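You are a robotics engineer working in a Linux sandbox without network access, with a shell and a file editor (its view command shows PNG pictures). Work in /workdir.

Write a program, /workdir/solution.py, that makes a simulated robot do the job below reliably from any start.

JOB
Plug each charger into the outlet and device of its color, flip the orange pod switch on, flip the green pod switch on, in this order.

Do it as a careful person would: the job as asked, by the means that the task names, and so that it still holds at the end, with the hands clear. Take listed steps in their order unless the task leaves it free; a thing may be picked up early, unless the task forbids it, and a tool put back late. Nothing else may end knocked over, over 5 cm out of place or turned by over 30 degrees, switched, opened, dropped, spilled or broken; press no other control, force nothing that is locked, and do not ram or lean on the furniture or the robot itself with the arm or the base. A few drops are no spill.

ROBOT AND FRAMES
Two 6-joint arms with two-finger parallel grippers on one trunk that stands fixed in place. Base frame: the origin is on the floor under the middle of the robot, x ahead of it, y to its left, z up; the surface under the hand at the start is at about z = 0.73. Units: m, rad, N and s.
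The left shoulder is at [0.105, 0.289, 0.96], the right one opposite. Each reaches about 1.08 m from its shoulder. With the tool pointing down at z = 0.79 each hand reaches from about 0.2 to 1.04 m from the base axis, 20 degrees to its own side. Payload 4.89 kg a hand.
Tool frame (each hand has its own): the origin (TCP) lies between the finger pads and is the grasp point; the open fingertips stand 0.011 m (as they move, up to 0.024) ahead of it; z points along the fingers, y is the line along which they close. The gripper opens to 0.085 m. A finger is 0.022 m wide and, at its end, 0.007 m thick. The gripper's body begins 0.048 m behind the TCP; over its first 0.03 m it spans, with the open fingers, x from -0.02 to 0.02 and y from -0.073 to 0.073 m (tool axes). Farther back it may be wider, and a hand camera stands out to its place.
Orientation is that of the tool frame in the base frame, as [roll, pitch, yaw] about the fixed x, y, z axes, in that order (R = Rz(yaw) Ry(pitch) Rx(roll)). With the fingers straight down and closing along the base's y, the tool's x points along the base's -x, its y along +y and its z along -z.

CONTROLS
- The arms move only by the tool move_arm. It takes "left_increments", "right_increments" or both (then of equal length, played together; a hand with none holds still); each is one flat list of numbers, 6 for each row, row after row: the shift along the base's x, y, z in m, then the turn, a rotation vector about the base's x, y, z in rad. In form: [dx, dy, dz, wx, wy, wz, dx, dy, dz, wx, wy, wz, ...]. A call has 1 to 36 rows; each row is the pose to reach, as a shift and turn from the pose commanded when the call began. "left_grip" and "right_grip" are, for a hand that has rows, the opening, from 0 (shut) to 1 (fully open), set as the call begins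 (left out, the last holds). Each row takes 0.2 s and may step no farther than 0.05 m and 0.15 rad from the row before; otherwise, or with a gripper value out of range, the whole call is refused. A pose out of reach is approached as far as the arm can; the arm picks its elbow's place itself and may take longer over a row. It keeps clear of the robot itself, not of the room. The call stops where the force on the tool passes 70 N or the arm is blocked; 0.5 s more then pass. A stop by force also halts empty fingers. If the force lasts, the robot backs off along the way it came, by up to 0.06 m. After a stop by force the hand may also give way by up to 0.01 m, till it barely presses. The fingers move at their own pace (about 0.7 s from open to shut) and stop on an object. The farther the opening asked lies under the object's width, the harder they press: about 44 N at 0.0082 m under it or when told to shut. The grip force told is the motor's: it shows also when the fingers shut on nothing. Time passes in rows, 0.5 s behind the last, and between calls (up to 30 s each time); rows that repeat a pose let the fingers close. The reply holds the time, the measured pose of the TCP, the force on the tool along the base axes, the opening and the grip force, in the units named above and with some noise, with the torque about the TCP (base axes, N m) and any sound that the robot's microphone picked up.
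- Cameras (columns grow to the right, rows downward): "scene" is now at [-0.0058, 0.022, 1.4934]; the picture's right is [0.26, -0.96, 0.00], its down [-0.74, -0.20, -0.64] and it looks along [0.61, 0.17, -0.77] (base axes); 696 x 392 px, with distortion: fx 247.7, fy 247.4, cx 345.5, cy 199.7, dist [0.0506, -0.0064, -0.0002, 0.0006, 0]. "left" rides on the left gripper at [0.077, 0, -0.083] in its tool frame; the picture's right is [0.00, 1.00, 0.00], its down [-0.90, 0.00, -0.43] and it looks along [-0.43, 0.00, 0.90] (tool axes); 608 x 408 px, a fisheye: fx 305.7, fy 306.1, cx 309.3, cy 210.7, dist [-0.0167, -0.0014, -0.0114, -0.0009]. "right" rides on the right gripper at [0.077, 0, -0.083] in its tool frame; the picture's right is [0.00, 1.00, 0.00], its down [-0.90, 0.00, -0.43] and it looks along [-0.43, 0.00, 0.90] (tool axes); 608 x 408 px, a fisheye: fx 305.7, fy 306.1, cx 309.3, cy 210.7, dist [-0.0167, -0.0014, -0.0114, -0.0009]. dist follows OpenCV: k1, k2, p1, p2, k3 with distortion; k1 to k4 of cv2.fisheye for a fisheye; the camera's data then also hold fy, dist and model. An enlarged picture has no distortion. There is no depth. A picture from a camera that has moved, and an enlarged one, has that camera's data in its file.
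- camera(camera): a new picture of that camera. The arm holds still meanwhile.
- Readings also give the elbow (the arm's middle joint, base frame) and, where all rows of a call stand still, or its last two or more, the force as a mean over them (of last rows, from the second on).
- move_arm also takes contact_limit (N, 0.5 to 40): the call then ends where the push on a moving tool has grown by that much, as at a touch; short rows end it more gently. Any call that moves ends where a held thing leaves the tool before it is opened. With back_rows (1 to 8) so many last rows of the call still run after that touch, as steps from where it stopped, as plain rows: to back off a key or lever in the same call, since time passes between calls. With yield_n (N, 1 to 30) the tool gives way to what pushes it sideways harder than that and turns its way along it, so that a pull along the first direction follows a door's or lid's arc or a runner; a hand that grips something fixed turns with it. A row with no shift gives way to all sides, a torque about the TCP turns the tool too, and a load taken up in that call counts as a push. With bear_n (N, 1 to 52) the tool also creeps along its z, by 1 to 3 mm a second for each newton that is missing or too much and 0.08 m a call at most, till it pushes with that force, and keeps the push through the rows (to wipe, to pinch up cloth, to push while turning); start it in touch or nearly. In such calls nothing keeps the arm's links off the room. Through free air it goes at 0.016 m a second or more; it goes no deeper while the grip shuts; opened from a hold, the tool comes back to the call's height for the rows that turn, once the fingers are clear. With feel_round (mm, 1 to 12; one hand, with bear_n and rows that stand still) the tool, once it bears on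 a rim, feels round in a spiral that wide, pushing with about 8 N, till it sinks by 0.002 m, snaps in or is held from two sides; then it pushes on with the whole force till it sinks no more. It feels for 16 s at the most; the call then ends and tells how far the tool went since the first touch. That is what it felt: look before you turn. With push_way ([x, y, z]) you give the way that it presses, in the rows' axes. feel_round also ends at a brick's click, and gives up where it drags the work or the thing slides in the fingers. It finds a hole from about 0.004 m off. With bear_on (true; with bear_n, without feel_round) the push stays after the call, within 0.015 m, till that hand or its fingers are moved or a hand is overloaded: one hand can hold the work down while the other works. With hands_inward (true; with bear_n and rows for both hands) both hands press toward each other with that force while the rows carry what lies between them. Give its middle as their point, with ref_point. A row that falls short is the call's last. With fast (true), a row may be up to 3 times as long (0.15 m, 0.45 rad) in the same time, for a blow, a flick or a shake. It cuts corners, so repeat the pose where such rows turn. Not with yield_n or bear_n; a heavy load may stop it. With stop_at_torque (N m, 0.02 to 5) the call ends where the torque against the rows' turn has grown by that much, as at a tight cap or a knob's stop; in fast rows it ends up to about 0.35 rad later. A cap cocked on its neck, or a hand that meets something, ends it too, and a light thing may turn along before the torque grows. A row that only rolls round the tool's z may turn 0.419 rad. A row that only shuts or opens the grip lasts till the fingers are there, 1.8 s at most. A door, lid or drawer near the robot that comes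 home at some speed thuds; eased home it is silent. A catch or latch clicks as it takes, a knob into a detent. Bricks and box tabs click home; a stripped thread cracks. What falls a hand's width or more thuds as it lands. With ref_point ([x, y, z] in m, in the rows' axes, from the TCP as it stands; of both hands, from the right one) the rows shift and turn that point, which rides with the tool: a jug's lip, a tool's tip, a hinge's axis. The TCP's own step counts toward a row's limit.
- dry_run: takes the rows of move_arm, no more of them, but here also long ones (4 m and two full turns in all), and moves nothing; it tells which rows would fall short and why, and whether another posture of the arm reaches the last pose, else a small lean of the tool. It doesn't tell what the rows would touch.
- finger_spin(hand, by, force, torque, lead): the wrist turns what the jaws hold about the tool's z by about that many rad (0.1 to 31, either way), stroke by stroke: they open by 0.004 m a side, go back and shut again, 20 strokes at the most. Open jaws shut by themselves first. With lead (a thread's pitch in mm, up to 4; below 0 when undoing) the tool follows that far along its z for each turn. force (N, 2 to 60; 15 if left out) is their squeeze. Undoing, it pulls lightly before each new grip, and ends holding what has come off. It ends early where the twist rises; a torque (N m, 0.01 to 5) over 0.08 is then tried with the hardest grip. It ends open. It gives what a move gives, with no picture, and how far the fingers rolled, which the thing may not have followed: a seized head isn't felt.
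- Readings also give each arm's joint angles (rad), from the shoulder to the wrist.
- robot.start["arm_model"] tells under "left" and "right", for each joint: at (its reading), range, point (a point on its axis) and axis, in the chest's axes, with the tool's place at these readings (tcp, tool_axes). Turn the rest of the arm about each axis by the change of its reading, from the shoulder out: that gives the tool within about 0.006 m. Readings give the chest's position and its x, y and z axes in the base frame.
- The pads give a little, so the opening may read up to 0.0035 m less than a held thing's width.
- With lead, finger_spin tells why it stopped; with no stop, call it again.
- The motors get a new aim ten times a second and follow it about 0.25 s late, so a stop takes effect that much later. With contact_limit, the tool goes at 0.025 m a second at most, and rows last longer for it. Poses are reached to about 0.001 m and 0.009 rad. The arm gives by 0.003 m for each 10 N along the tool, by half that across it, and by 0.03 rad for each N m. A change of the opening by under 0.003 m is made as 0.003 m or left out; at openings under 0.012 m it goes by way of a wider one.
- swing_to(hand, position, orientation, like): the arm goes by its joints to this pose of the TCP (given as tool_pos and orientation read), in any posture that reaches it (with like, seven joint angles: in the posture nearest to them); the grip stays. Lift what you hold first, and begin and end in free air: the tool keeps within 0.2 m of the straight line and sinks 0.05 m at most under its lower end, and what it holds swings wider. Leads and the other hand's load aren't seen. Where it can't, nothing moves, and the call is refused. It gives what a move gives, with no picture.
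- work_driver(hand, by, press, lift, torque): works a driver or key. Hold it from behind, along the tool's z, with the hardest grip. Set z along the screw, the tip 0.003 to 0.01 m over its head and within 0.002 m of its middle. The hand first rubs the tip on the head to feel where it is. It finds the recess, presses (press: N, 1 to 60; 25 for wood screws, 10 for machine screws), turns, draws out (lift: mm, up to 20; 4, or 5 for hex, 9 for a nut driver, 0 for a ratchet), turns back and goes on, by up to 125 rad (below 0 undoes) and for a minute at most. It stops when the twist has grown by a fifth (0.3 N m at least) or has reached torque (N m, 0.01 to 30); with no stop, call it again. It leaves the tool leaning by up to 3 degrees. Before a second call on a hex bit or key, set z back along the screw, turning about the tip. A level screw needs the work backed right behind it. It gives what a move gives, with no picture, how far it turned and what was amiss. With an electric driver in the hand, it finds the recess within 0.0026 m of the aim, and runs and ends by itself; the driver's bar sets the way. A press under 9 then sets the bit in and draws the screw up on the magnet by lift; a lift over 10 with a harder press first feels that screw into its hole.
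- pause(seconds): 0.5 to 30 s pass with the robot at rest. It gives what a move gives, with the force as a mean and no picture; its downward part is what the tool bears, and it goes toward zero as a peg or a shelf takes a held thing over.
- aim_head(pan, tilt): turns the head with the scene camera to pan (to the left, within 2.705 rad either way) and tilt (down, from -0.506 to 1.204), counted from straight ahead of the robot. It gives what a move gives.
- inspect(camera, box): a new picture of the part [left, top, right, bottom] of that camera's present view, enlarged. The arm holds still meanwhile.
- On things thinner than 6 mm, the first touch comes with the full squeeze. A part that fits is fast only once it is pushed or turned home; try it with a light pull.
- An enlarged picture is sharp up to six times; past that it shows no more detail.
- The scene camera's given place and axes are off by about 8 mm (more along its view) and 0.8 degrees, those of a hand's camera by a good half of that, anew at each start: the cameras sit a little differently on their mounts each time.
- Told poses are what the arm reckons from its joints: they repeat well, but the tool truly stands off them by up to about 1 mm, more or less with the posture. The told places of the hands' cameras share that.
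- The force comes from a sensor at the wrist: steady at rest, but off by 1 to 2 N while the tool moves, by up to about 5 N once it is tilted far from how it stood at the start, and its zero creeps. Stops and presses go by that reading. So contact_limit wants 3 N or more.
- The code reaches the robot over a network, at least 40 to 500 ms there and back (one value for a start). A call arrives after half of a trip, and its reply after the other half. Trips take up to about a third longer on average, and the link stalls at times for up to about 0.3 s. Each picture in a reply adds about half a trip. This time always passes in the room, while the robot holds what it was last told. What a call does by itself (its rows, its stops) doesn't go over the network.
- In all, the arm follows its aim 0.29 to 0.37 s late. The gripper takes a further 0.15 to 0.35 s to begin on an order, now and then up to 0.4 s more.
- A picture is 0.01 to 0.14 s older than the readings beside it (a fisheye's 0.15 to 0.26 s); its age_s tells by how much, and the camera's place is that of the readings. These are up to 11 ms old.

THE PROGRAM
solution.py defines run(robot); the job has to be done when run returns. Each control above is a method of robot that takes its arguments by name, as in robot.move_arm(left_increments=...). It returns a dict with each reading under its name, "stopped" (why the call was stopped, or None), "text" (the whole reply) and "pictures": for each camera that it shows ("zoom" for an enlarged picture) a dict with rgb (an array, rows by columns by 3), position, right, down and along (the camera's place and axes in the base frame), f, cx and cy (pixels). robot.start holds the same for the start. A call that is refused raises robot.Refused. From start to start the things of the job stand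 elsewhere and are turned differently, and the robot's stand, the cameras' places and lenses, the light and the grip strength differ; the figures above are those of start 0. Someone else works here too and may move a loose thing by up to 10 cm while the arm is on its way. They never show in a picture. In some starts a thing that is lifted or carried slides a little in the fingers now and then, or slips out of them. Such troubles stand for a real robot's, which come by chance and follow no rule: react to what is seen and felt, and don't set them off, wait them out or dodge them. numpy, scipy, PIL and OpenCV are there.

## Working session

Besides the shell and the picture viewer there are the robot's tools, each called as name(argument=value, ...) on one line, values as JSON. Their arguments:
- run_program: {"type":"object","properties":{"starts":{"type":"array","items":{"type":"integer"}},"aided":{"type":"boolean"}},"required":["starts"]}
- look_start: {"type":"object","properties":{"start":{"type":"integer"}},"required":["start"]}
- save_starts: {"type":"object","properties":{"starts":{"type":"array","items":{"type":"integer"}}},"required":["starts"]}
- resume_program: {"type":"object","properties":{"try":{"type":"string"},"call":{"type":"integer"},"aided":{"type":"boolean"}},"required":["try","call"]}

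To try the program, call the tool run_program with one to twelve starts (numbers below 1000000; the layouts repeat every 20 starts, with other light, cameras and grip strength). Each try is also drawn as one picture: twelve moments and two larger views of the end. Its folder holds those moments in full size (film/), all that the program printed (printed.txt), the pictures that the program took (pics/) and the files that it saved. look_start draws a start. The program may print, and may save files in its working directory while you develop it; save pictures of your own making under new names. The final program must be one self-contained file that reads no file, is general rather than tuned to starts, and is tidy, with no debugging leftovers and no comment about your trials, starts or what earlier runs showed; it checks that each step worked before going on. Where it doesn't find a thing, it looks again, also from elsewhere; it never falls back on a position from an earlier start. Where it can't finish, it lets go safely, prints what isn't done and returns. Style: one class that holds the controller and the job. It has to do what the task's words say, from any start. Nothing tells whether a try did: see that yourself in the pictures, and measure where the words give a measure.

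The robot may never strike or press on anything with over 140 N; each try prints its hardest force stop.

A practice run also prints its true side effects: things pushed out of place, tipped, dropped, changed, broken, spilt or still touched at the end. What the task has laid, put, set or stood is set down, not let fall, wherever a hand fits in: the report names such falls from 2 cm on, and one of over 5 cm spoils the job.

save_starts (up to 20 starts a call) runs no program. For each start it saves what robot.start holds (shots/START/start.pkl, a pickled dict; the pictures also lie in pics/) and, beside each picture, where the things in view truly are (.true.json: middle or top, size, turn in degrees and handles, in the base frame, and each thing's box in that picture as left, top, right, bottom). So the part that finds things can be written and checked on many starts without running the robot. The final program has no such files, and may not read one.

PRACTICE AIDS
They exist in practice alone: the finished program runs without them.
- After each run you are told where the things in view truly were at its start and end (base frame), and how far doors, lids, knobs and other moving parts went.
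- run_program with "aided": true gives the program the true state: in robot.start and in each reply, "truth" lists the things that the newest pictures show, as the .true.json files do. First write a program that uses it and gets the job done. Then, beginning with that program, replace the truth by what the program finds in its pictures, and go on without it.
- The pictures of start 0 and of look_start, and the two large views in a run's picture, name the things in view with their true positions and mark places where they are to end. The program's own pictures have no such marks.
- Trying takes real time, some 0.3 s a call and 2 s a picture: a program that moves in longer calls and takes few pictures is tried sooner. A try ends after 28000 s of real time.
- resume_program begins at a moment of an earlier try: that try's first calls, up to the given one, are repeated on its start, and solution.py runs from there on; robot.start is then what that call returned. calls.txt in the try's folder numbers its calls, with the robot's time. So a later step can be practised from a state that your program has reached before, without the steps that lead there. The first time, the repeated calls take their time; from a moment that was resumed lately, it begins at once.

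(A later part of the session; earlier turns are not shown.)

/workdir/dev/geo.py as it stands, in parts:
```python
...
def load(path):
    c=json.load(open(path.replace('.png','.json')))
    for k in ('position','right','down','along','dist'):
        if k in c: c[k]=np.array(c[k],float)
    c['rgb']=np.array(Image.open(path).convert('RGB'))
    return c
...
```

```bash
cd /workdir; ls; ls dev runs; cat dev/geo.py dev/base.py dev/mont.py; cat solution.py; ls runs/006_start20 runs/006_start20/pics
```

```text
dev
pics
runs
shots
solution.py
start0
v
dev:
ba.py
base.py
cal0.npz
geo.py
m1.py
m2.py
m3.py
mont.py

runs:
002_start0
003_start0
004_start0
005_start0
006_start20
006_start21
006_start22
006_start23
006_start24
006_start25
006_start26
006_start27
006_start28
006_start29
import numpy as np, json, cv2, pickle
from PIL import Image
def load(path):
    c=json.load(open(path.replace('.png','.json')))
    for k in ('position','right','down','along','dist'):
        if k in c: c[k]=np.array(c[k],float)
    c['rgb']=np.array(Image.open(path).convert('RGB'))
    return c
def axes(c): return np.stack([c['right'],c['down'],c['along']],1)
def project(c,P):
    P=np.asarray(P,float); q=(P-c['position'])@axes(c)
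    m=c.get('model'); fy=c.get('fy',c['f'])
    if m=='fisheye':
        r=np.hypot(q[...,0],q[...,1])+1e-12; th=np.arctan2(r,q[...,2]); k=c['dist']
        d=th*(1+k[0]*th**2+k[1]*th**4+k[2]*th**6+k[3]*th**8)
        x=q[...,0]/r*d; y=q[...,1]/r*d
    else:
        x=q[...,0]/q[...,2]; y=q[...,1]/q[...,2]
        if m=='radial':
            k1,k2,p1,p2,k3=c['dist']; r2=x*x+y*y; s=1+k1*r2+k2*r2**2+k3*r2**3
            x,y=x*s+2*p1*x*y+p2*(r2+2*x*x), y*s+p1*(r2+2*y*y)+2*p2*x*y
    return np.stack([c['f']*x+c['cx'],fy*y+c['cy']],-1)
def ray(c,uv):
    uv=np.asarray(uv,float); fy=c.get('fy',c['f']); m=c.get('model')
    x=(uv[...,0]-c['cx'])/c['f']; y=(uv[...,1]-c['cy'])/fy
    if m=='fisheye':
        d=np.hypot(x,y)+1e-12; th=d.copy(); k=c['dist']
        for _ in range(12): th=d/(1+k[0]*th**2+k[1]*th**4+k[2]*th**6+k[3]*th**8)
        v=np.stack([x/d*np.sin(th),y/d*np.sin(th),np.cos(th)],-1)
    else:
        if m=='radial':
            k1,k2,p1,p2,k3=c['dist']; x0,y0=x.copy(),y.copy()
            for _ in range(20):
                r2=x*x+y*y; s=1+k1*r2+k2*r2**2+k3*r2**3
                x,y=(x0-2*p1*x*y-p2*(r2+2*x*x))/s,(y0-p1*(r2+2*y*y)-2*p2*x*y)/s
        v=np.stack([x,y,np.ones_like(x)],-1); v/=np.linalg.norm(v,axis=-1,keepdims=True)
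    return v@axes(c).T
def onz(c,uv,z):
    d=ray(c,uv); t=(z-c['position'][2])/d[...,2]
    return c['position']+d*t[...,None]
def tri(obs):
    A=np.zeros((3,3));b=np.zeros(3)
    for c,uv in obs:
        d=ray(c,uv); M=np.eye(3)-np.outer(d,d); A+=M; b+=M@c['position']
    p=np.linalg.solve(A,b)
    return p,[np.round(project(c,p)-uv,1) for c,uv in obs]
def ortho(c,x0,x1,y0,y1,z,res):
    xs=np.arange(x1,x0,-res); ys=np.arange(y1,y0,-res)
    X,Y=np.meshgrid(xs,ys,indexing='ij'); uv=project(c,np.stack([X,Y,np.full_like(X,z)],-1)).astype(np.float32)
    return cv2.remap(c['rgb'],uv[...,0],uv[...,1],cv2.INTER_CUBIC)
import numpy as np, pickle
from scipy.spatial.transform import Rotation as Rot
def down(yaw=0.0,pitch=0.0):
    # fingers down, camera behind; yaw about z, pitch leans the fingers forward
    return Rot.from_euler('z',yaw)*Rot.from_euler('y',-pitch)*Rot.from_matrix(np.diag([-1.,1,-1]))
class B:
    def __init__(s,robot):
        s.r=robot; s.last=robot.start; s.cmd={}
        for h in ('left','right'): s.sync(h)
    def pose(s,h): return np.array(s.last[h+'_tool_pos']),Rot.from_euler('xyz',s.last[h+'_orientation'])
    def sync(s,h): s.cmd[h]=s.pose(h)
    def go(s,h,p=None,R=None,step=0.04,astep=0.12,hold=0,grip=None,**kw):
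        p0,R0=s.cmd[h]; p=p0 if p is None else np.array(p,float); R=R0 if R is None else R
        w=(R*R0.inv()).as_rotvec(); d=p-p0
        n=max(1,int(np.ceil(max(np.linalg.norm(d)/step,np.linalg.norm(w)/astep))))
        rows=[np.r_[d,w]*min(1,(i+1)/n) for i in range(n+hold)]
        a={h+'_increments':[float(x) for x in np.concatenate(rows)]}
        if grip is not None: a[h+'_grip']=grip
        s.last=s.r.move_arm(**a,**kw)
        s.cmd[h]=(p,R)
        if s.last['stopped']: s.sync(h)
        print(h,'->',np.round(p,4),'at',s.last[h+'_tool_pos'],s.last[h+'_orientation'],'F',s.last[h+'_ft_force'],'T',s.last[h+'_ft_torque'],'w',s.last[h+'_gripper_width'],s.last['stopped'],[l for l in s.last['text'].split('\n') if not l.startswith(('left','right','chest','head','t:'))])
        return s.last
    def camR(s,R): # camera axes in base for tool rotation R
        return R.as_matrix()@np.array([[0,-0.902,-0.4317],[1,0,0],[0,-0.4317,0.902]])
    def view(s,h,T,dist,yaw=0,pitch=0,roll=0,up=0.0):
        R=Rot.from_euler('z',yaw)*Rot.from_euler('x',roll)*down(0,pitch)
        C=s.camR(R); d=C[:,2]*np.cos(up)+C[:,1]*np.sin(up)
        c=np.array(T)-dist*d
        s.go(h,c-R.apply([0.077,0,-0.083]),R,hold=2)
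    def zoom(s,h,P,half):
        p,R=s.pose(h); c=p+R.apply([0.077,0,-0.083]); q=(np.array(P)-c)@s.camR(R)
        r=np.hypot(q[0],q[1]); th=np.arctan2(r,q[2]); u=309+305.7*th*q[0]/r; v=210+305.7*th*q[1]/r
        return s.r.inspect(camera=h,box=[int(max(0,u-half)),int(max(0,v-half)),int(min(607,u+half)),int(min(407,v+half))])
import sys
from PIL import Image, ImageDraw
def mont(files,out,cols=2,scale=1.0):
    ims=[Image.open(f).convert('RGB') for f in files]
    ims=[im.resize((int(im.width*scale),int(im.height*scale)),Image.LANCZOS) for im in ims]
    w=max(i.width for i in ims); h=max(i.height for i in ims); rows=(len(ims)+cols-1)//cols
    o=Image.new('RGB',(w*cols,h*rows))
    for k,(f,im) in enumerate(zip(files,ims)):
        ImageDraw.Draw(im).text((3,3),f.split('/')[-1],fill=(255,0,255)); o.paste(im,((k%cols)*w,(k//cols)*h))
    o.save(out)
if __name__=='__main__': mont(sys.argv[4:],sys.argv[1],int(sys.argv[2]),float(sys.argv[3]))
import numpy as np, pickle
from scipy.spatial.transform import Rotation as Rot
def down(yaw=0.0,pitch=0.0):
    # fingers down, camera behind; yaw about z, pitch leans the fingers forward
    return Rot.from_euler('z',yaw)*Rot.from_euler('y',-pitch)*Rot.from_matrix(np.diag([-1.,1,-1]))
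class B:
    def __init__(s,robot):
        s.r=robot; s.last=robot.start; s.cmd={}
        for h in ('left','right'): s.sync(h)
    def pose(s,h): return np.array(s.last[h+'_tool_pos']),Rot.from_euler('xyz',s.last[h+'_orientation'])
    def sync(s,h): s.cmd[h]=s.pose(h)
    def go(s,h,p=None,R=None,step=0.04,astep=0.12,hold=0,grip=None,**kw):
        p0,R0=s.cmd[h]; p=p0 if p is None else np.array(p,float); R=R0 if R is None else R
        w=(R*R0.inv()).as_rotvec(); d=p-p0
        n=max(1,int(np.ceil(max(np.linalg.norm(d)/step,np.linalg.norm(w)/astep))))
        rows=[np.r_[d,w]*min(1,(i+1)/n) for i in range(n+hold)]
        a={h+'_increments':[float(x) for x in np.concatenate(rows)]}
        if grip is not None: a[h+'_grip']=grip
        s.last=s.r.move_arm(**a,**kw)
        s.cmd[h]=(p,R)
        if s.last['stopped']: s.sync(h)
        print(h,'->',np.round(p,4),'at',s.last[h+'_tool_pos'],s.last[h+'_orientation'],'F',s.last[h+'_ft_force'],'T',s.last[h+'_ft_torque'],'w',s.last[h+'_gripper_width'],s.last['stopped'],[l for l in s.last['text'].split('\n') if not l.startswith(('left','right','chest','head','t:'))])
        return s.last
    def camR(s,R): # camera axes in base for tool rotation R
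        return R.as_matrix()@np.array([[0,-0.902,-0.4317],[1,0,0],[0,-0.4317,0.902]])
    def view(s,h,T,dist,yaw=0,pitch=0,roll=0,up=0.0):
        R=Rot.from_euler('z',yaw)*Rot.from_euler('x',roll)*down(0,pitch)
        C=s.camR(R); d=C[:,2]*np.cos(up)+C[:,1]*np.sin(up)
        c=np.array(T)-dist*d
        s.go(h,c-R.apply([0.077,0,-0.083]),R,hold=2)
    def zoom(s,h,P,half):
        p,R=s.pose(h); c=p+R.apply([0.077,0,-0.083]); q=(np.array(P)-c)@s.camR(R)
        r=np.hypot(q[0],q[1]); th=np.arctan2(r,q[2]); u=309+305.7*th*q[0]/r; v=210+305.7*th*q[1]/r
        return s.r.inspect(camera=h,box=[int(max(0,u-half)),int(max(0,v-half)),int(min(607,u+half)),int(min(407,v+half))])
import json
def run(robot):
    b=B(robot); th={}
    def note(r):
        for t in r.get('truth',[]): th[t['name']]=t
    note(robot.start)
    b.go('right',[0.42,-0.55,1.10],down(0))
    R=down(0,0.3)
    first=True
    for cx,cy in [(0.28,0.55),(0.52,0.55),(0.52,0.30),(0.52,0.05),(0.28,0.05),(0.28,0.30)]:
        b.go('left',np.array([cx,cy,1.05])-R.apply([0.077,0,-0.083]),R,hold=2); note(robot.camera(camera='left'))
    b.go('left',[0.36,0.30,0.85],down(0),hold=2); robot.inspect(camera='left',box=[160,170,460,407])
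    b.go('left',grip=0.33,hold=5); robot.inspect(camera='left',box=[230,210,390,370])
    for kind,w,z in (('charger',0.55,0.83),('charger plug',0.33,0.815)):
        for c in ('blue','green','orange'):
            t=th[f'{c} {kind}']; a=np.radians(t['yaw']+90); e=np.array([np.cos(a),np.sin(a),0])
            p=np.array(t['centre']); p[2]=z
            b.go('left',p,down(a),grip=w,hold=2); note(robot.inspect(camera='left',box=[209,110,409,310]))
    json.dump(th,open('truth.json','w'))
runs/006_start20:
calls.txt
film
film.png
pics
printed.txt
solution.py
truth.json

runs/006_start20/pics:
000_left.json
000_left.png
000_right.json
000_right.png
000_scene.json
000_scene.png
004_left.json
004_left.png
006_left.json
006_left.png
009_left.json
009_left.png
011_left.json
011_left.png
014_left.json
014_left.png
016_left.json
016_left.png
019_zoom.json
019_zoom.png
021_zoom.json
021_zoom.png
024_zoom.json
024_zoom.png
026_zoom.json
026_zoom.png
029_zoom.json
029_zoom.png
032_zoom.json
032_zoom.png
034_zoom.json
034_zoom.png
037_zoom.json
037_zoom.png
```

```bash
cd /workdir; python3 dev/mont.py v/a.png 3 1.0 $(ls runs/006_start20/pics/*_left.png | tail -6); python3 dev/mont.py v/b.png 4 0.7 $(ls runs/006_start20/pics/*_zoom.png); cat runs/006_start20/truth.json | head -c 3000; cat runs/006_start20/pics/019_zoom.json; cat runs/006_start20/pics/004_left.json
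```

```text
{"orange charger lead": {"name": "orange charger lead", "centre": [0.627, 0.211, 0.734], "corners": [[0.629, -0.015, 0.736], [0.654, 0.433, 0.747], [0.654, 0.433, 0.747], [0.629, -0.015, 0.736]], "top_z": 0.747}, "orange charger": {"name": "orange charger", "centre": [0.668, 0.468, 0.747], "size": [0.03, 0.034, 0.076], "yaw": -22.0, "tilt": 90, "foot_top_z": [0.73, 0.764]}, "orange charger plug": {"name": "orange charger plug", "centre": [0.634, -0.037, 0.736], "size": [0.012, 0.012, 0.045], "yaw": -166.0, "tilt": 90, "foot_top_z": [0.73, 0.742]}, "green charger lead": {"name": "green charger lead", "centre": [0.603, 0.279, 0.733], "corners": [[0.667, 0.074, 0.736], [0.667, 0.074, 0.736], [0.569, 0.487, 0.747], [0.569, 0.487, 0.747]], "top_z": 0.747}, "green charger": {"name": "green charger", "centre": [0.573, 0.525, 0.747], "size": [0.03, 0.034, 0.076], "yaw": -6.0, "tilt": 90, "foot_top_z": [0.73, 0.764]}, "green charger plug": {"name": "green charger plug", "centre": [0.678, 0.054, 0.736], "size": [0.012, 0.012, 0.045], "yaw": -150.0, "tilt": 90, "foot_top_z": [0.73, 0.742]}, "blue charger lead": {"name": "blue charger lead", "centre": [0.426, 0.165, 0.733], "corners": [[0.422, -0.038, 0.736], [0.46, 0.361, 0.747], [0.46, 0.361, 0.747], [0.422, -0.038, 0.736]], "top_z": 0.747}, "blue charger": {"name": "blue charger", "centre": [0.475, 0.396, 0.747], "size": [0.03, 0.034, 0.076], "yaw": -24.0, "tilt": 90, "foot_top_z": [0.73, 0.764]}, "blue charger plug": {"name": "blue charger plug", "centre": [0.427, -0.06, 0.736], "size": [0.012, 0.012, 0.045], "yaw": -168.0, "tilt": 90, "foot_top_z": [0.73, 0.742]}, "red shaft gear": {"name": "red shaft gear", "centre": [0.624, -0.378, 0.77], "size": [0.039, 0.039, 0.064], "yaw": -90.0, "tilt": 0, "foot_top_z": [0.738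, 0.802]}, "red mailer right inner wall": {"name": "red mailer right inner wall", "centre": [0.09, 0.753, 0.731], "handles": [[0.115, 0.753, 0.731]], "moves": "turns", "axis": [0.0, -1.0, 0.0], "pivot": [0.056, 0.753, 0.731], "now": 0.0, "shut_open": [90.0, 0.0]}, "drive housing": {"name": "drive housing", "centre": [0.525, -0.32, 0.751], "size": [0.15, 0.052, 0.043], "yaw": -90.0, "tilt": 0, "foot_top_z": [0.73, 0.773]}, "charging chart": {"name": "charging chart", "centre": [0.892, 0.255, 0.863], "size": [0.42, 0.193, 0.265], "yaw": -88.0, "tilt": 0, "foot_top_z": [0.73, 0.995]}, "yellow gear": {"name": "yellow gear", "centre": [0.624, -0.242, 0.752], "size": [0.035, 0.035, 0.028], "yaw": -90.0, "tilt": 0, "foot_top_z": [0.738, 0.766]}, "receiver module": {"name": "receiver module", "centre": [0.678, -0.25, 0.755], "size": [0.008, 0.034, 0.034], "yaw": -90.0, "tilt": 0, "foot_top_z": [0.738, 0.772]}, "white gear": {"name": "white gear", "centre": [0.624, -0.31, 0.752], "size": [0.031, 0.031, 0.028], "yaw": -90.0, "tilt": 0, "foot_top_z": [0.738, 0.766]}, "battery pack": {"name": "battery pack", "centre": [0.678, -0.31, 0.756], "size": [0.014, 0.034, 0.036], "yaw": -90.0, "tilt": 0, "foot_to{"position": [0.2833, 0.2994, 0.9321], "right": [-0.0001, 1.0, 0.0027], "down": [0.9035, -0.0011, 0.4286], "along": [0.4286, 0.0025, -0.9035], "f": 466.7, "cx": 301.9, "cy": 139.1, "age_s": 0.22}{"position": [0.2802, 0.5497, 1.0493], "right": [-0.0034, 1.0, 0.0015], "down": [0.735, 0.0015, 0.6781], "along": [0.6781, 0.0035, -0.735], "f": 305.7, "cx": 309.3, "cy": 210.7, "fy": 306.1, "dist": [-0.0167, -0.0014, -0.0114, -0.0009], "model": "fisheye", "age_s": 0.225}
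```

View /workdir/v/a.png

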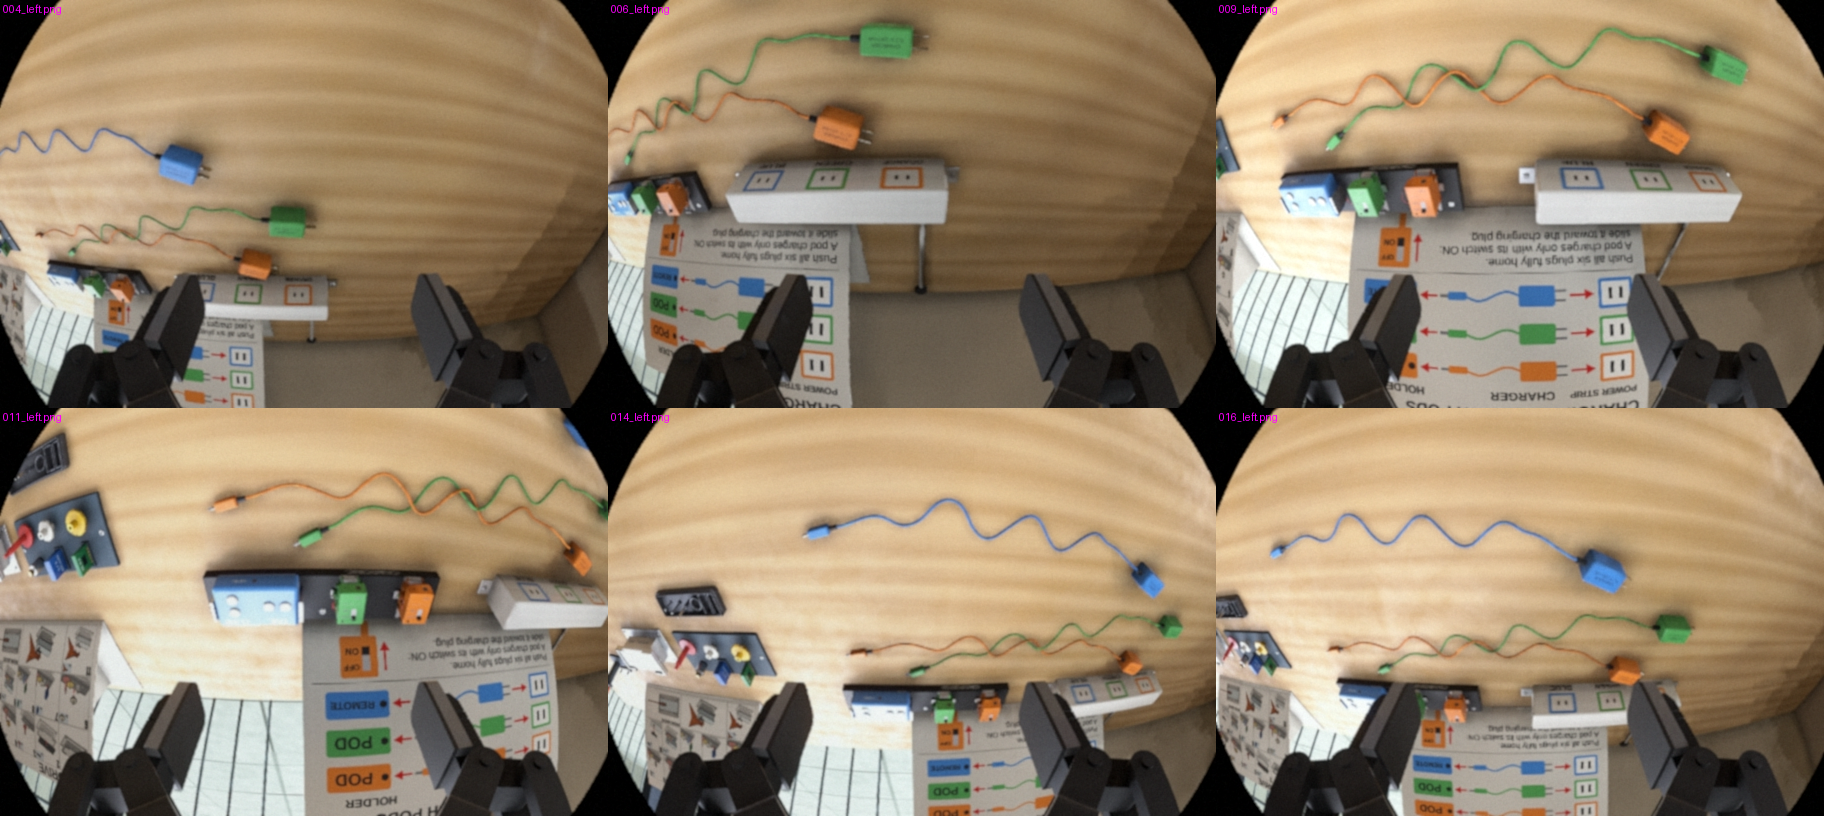

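View /workdir/v/b.png

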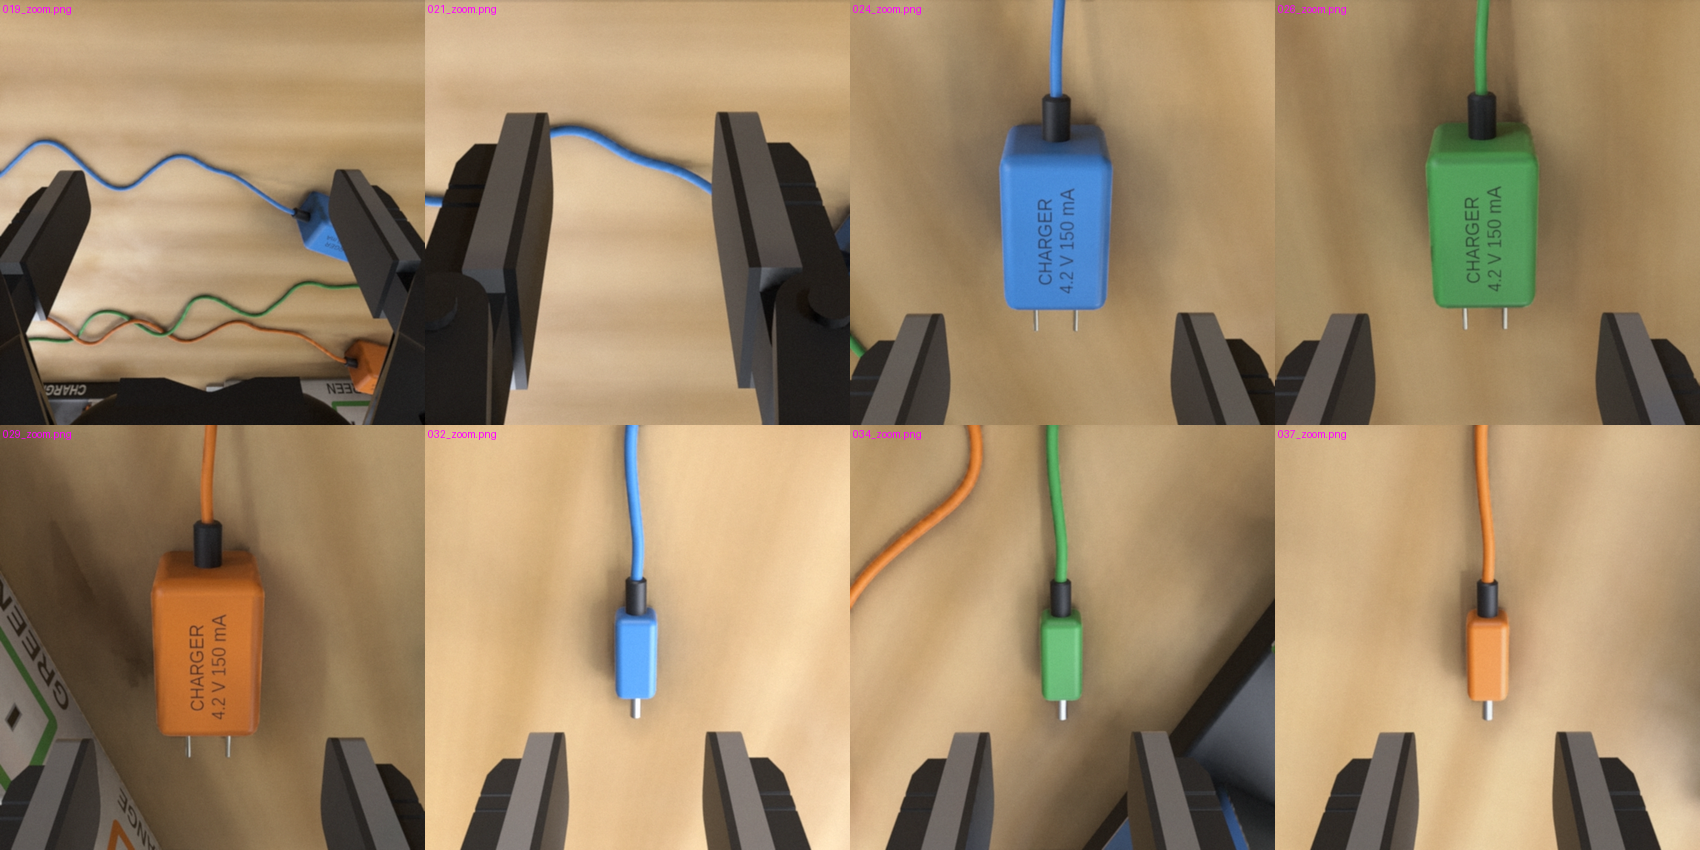

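```bash
cd /workdir; fs=""; for s in 21 22 23 24 25 26 27 28 29; do fs="$fs $(ls runs/006_start$s/pics/*_left.png | sed -n 4p)"; done; python3 dev/mont.py v/a.png 3 1.0 $fs; fs=""; for s in 21 22 23 24 25 26 27 28 29; do fs="$fs $(ls runs/006_start$s/pics/*_zoom.png | sed -n '5p;8p')"; done; python3 dev/mont.py v/b.png 6 0.5 $fs
```

```text
(no output)
```

View /workdir/v/a.png

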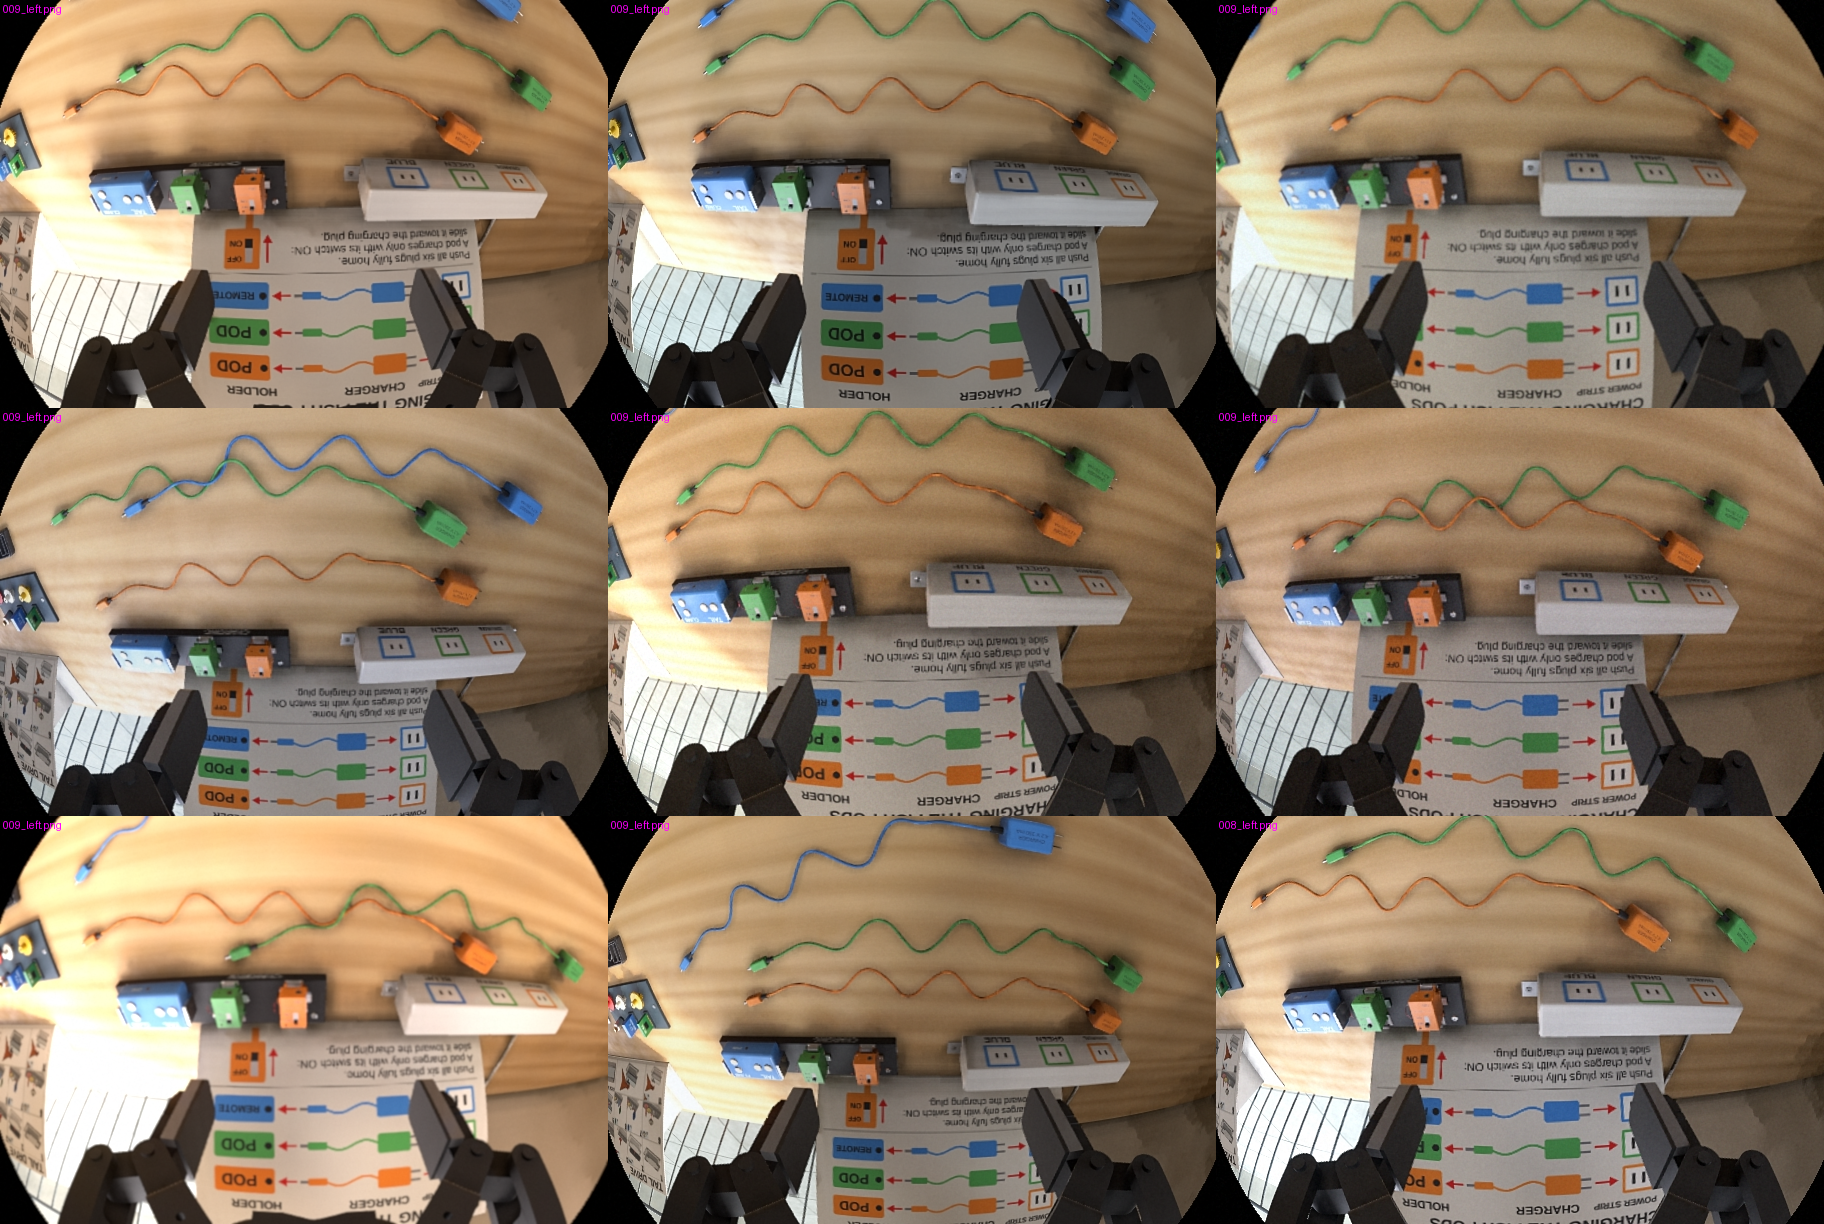

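View /workdir/v/b.png

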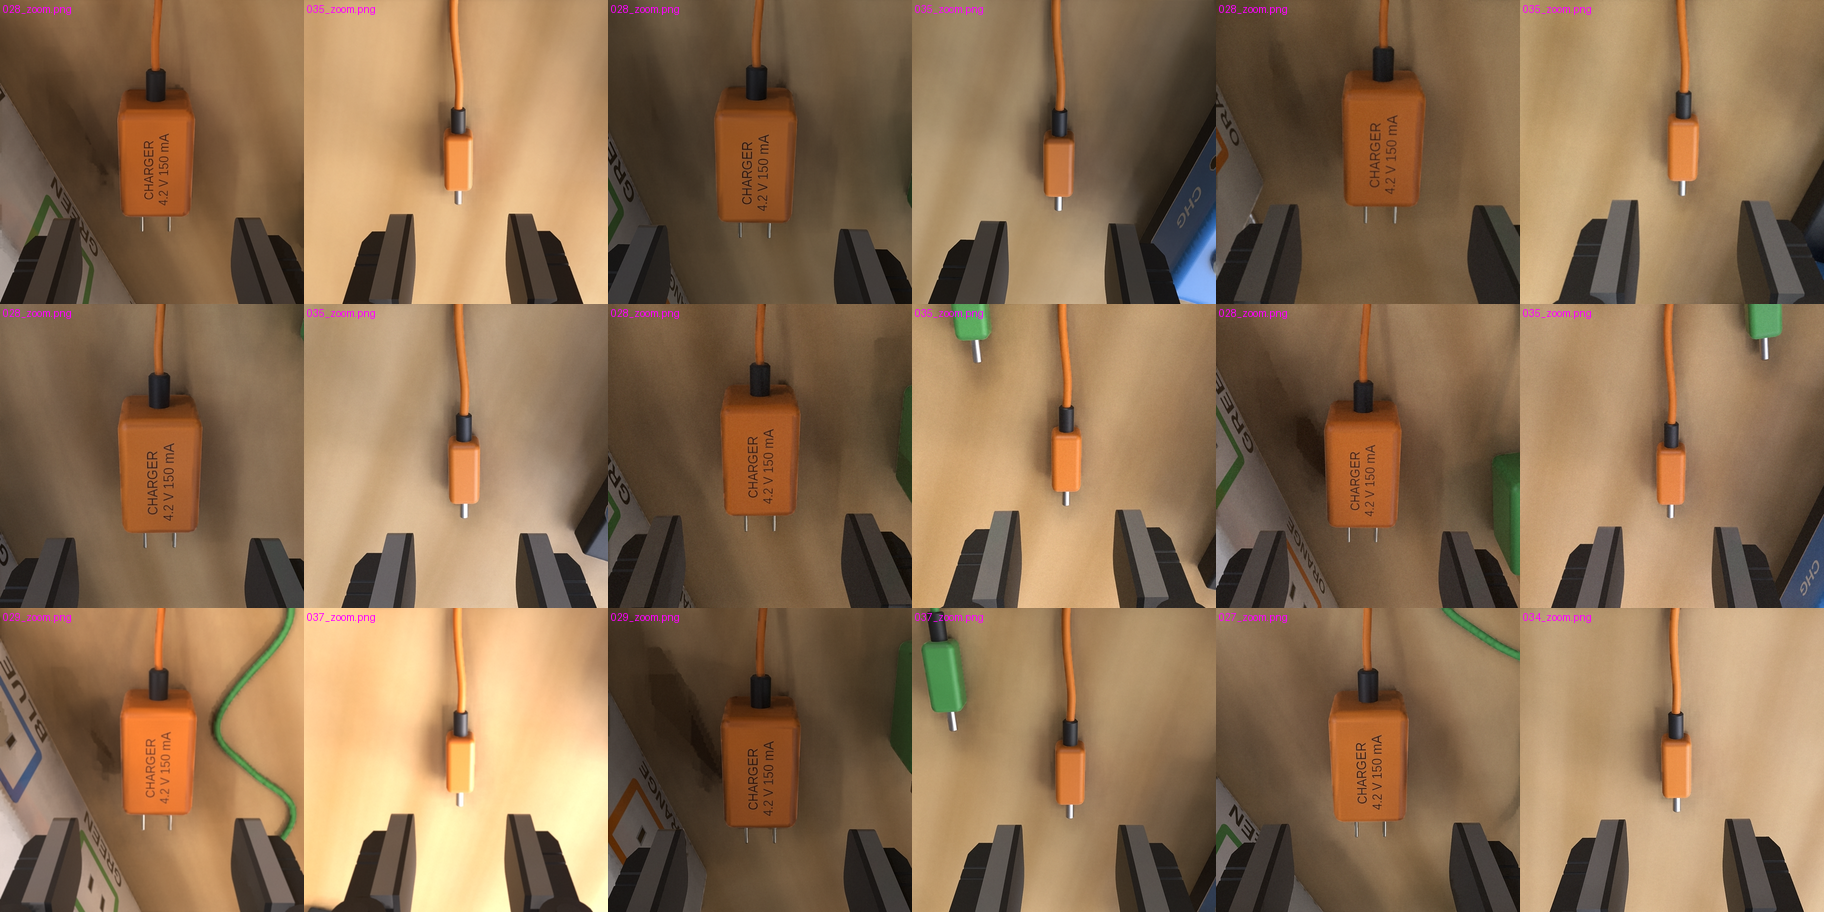

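```bash
cd /workdir; python3 -c "
import json
for s in range(20,30):
    t=json.load(open(f'runs/006_start{s}/truth.json'))
    if s==20: print(list(t))
    for k in t:
        if any(w in k for w in ('strip','holder','pod','remote','outlet','port','switch')):
            if s==20 or 'switch' in k and 'orange' in k: print(s,json.dumps(t[k]))
"; ls runs/004_start0/pics/*.png runs/005_start0/pics/*.png | tr '\n' ' '; python3 dev/mont.py v/a.png 4 0.7 $(ls runs/005_start0/pics/*zoom.png runs/004_start0/pics/*zoom.png | head -16)
```

```text
['orange charger lead', 'orange charger', 'orange charger plug', 'green charger lead', 'green charger', 'green charger plug', 'blue charger lead', 'blue charger', 'blue charger plug', 'red shaft gear', 'red mailer right inner wall', 'drive housing', 'charging chart', 'yellow gear', 'receiver module', 'white gear', 'battery pack', 'drive motor']
runs/004_start0/pics/000_left.png runs/004_start0/pics/000_right.png runs/004_start0/pics/000_scene.png runs/004_start0/pics/002_zoom.png runs/004_start0/pics/007_left.png runs/004_start0/pics/008_zoom.png runs/004_start0/pics/012_zoom.png runs/004_start0/pics/053_zoom.png runs/004_start0/pics/070_zoom.png runs/004_start0/pics/075_zoom.png runs/004_start0/pics/076_scene.png runs/005_start0/pics/000_left.png runs/005_start0/pics/000_right.png runs/005_start0/pics/000_scene.png runs/005_start0/pics/012_scene.png runs/005_start0/pics/022_scene.png runs/005_start0/pics/025_zoom.png runs/005_start0/pics/029_zoom.png runs/005_start0/pics/031_zoom.png runs/005_start0/pics/033_zoom.png runs/005_start0/pics/036_zoom.png runs/005_start0/pics/039_zoom.png runs/005_start0/pics/042_zoom.png runs/005_start0/pics/082_zoom.png runs/005_start0/pics/090_zoom.png runs/005_start0/pics/094_zoom.png runs/005_start0/pics/095_right.png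 runs/005_start0/pics/098_zoom.png runs/005_start0/pics/112_zoom.png 
```

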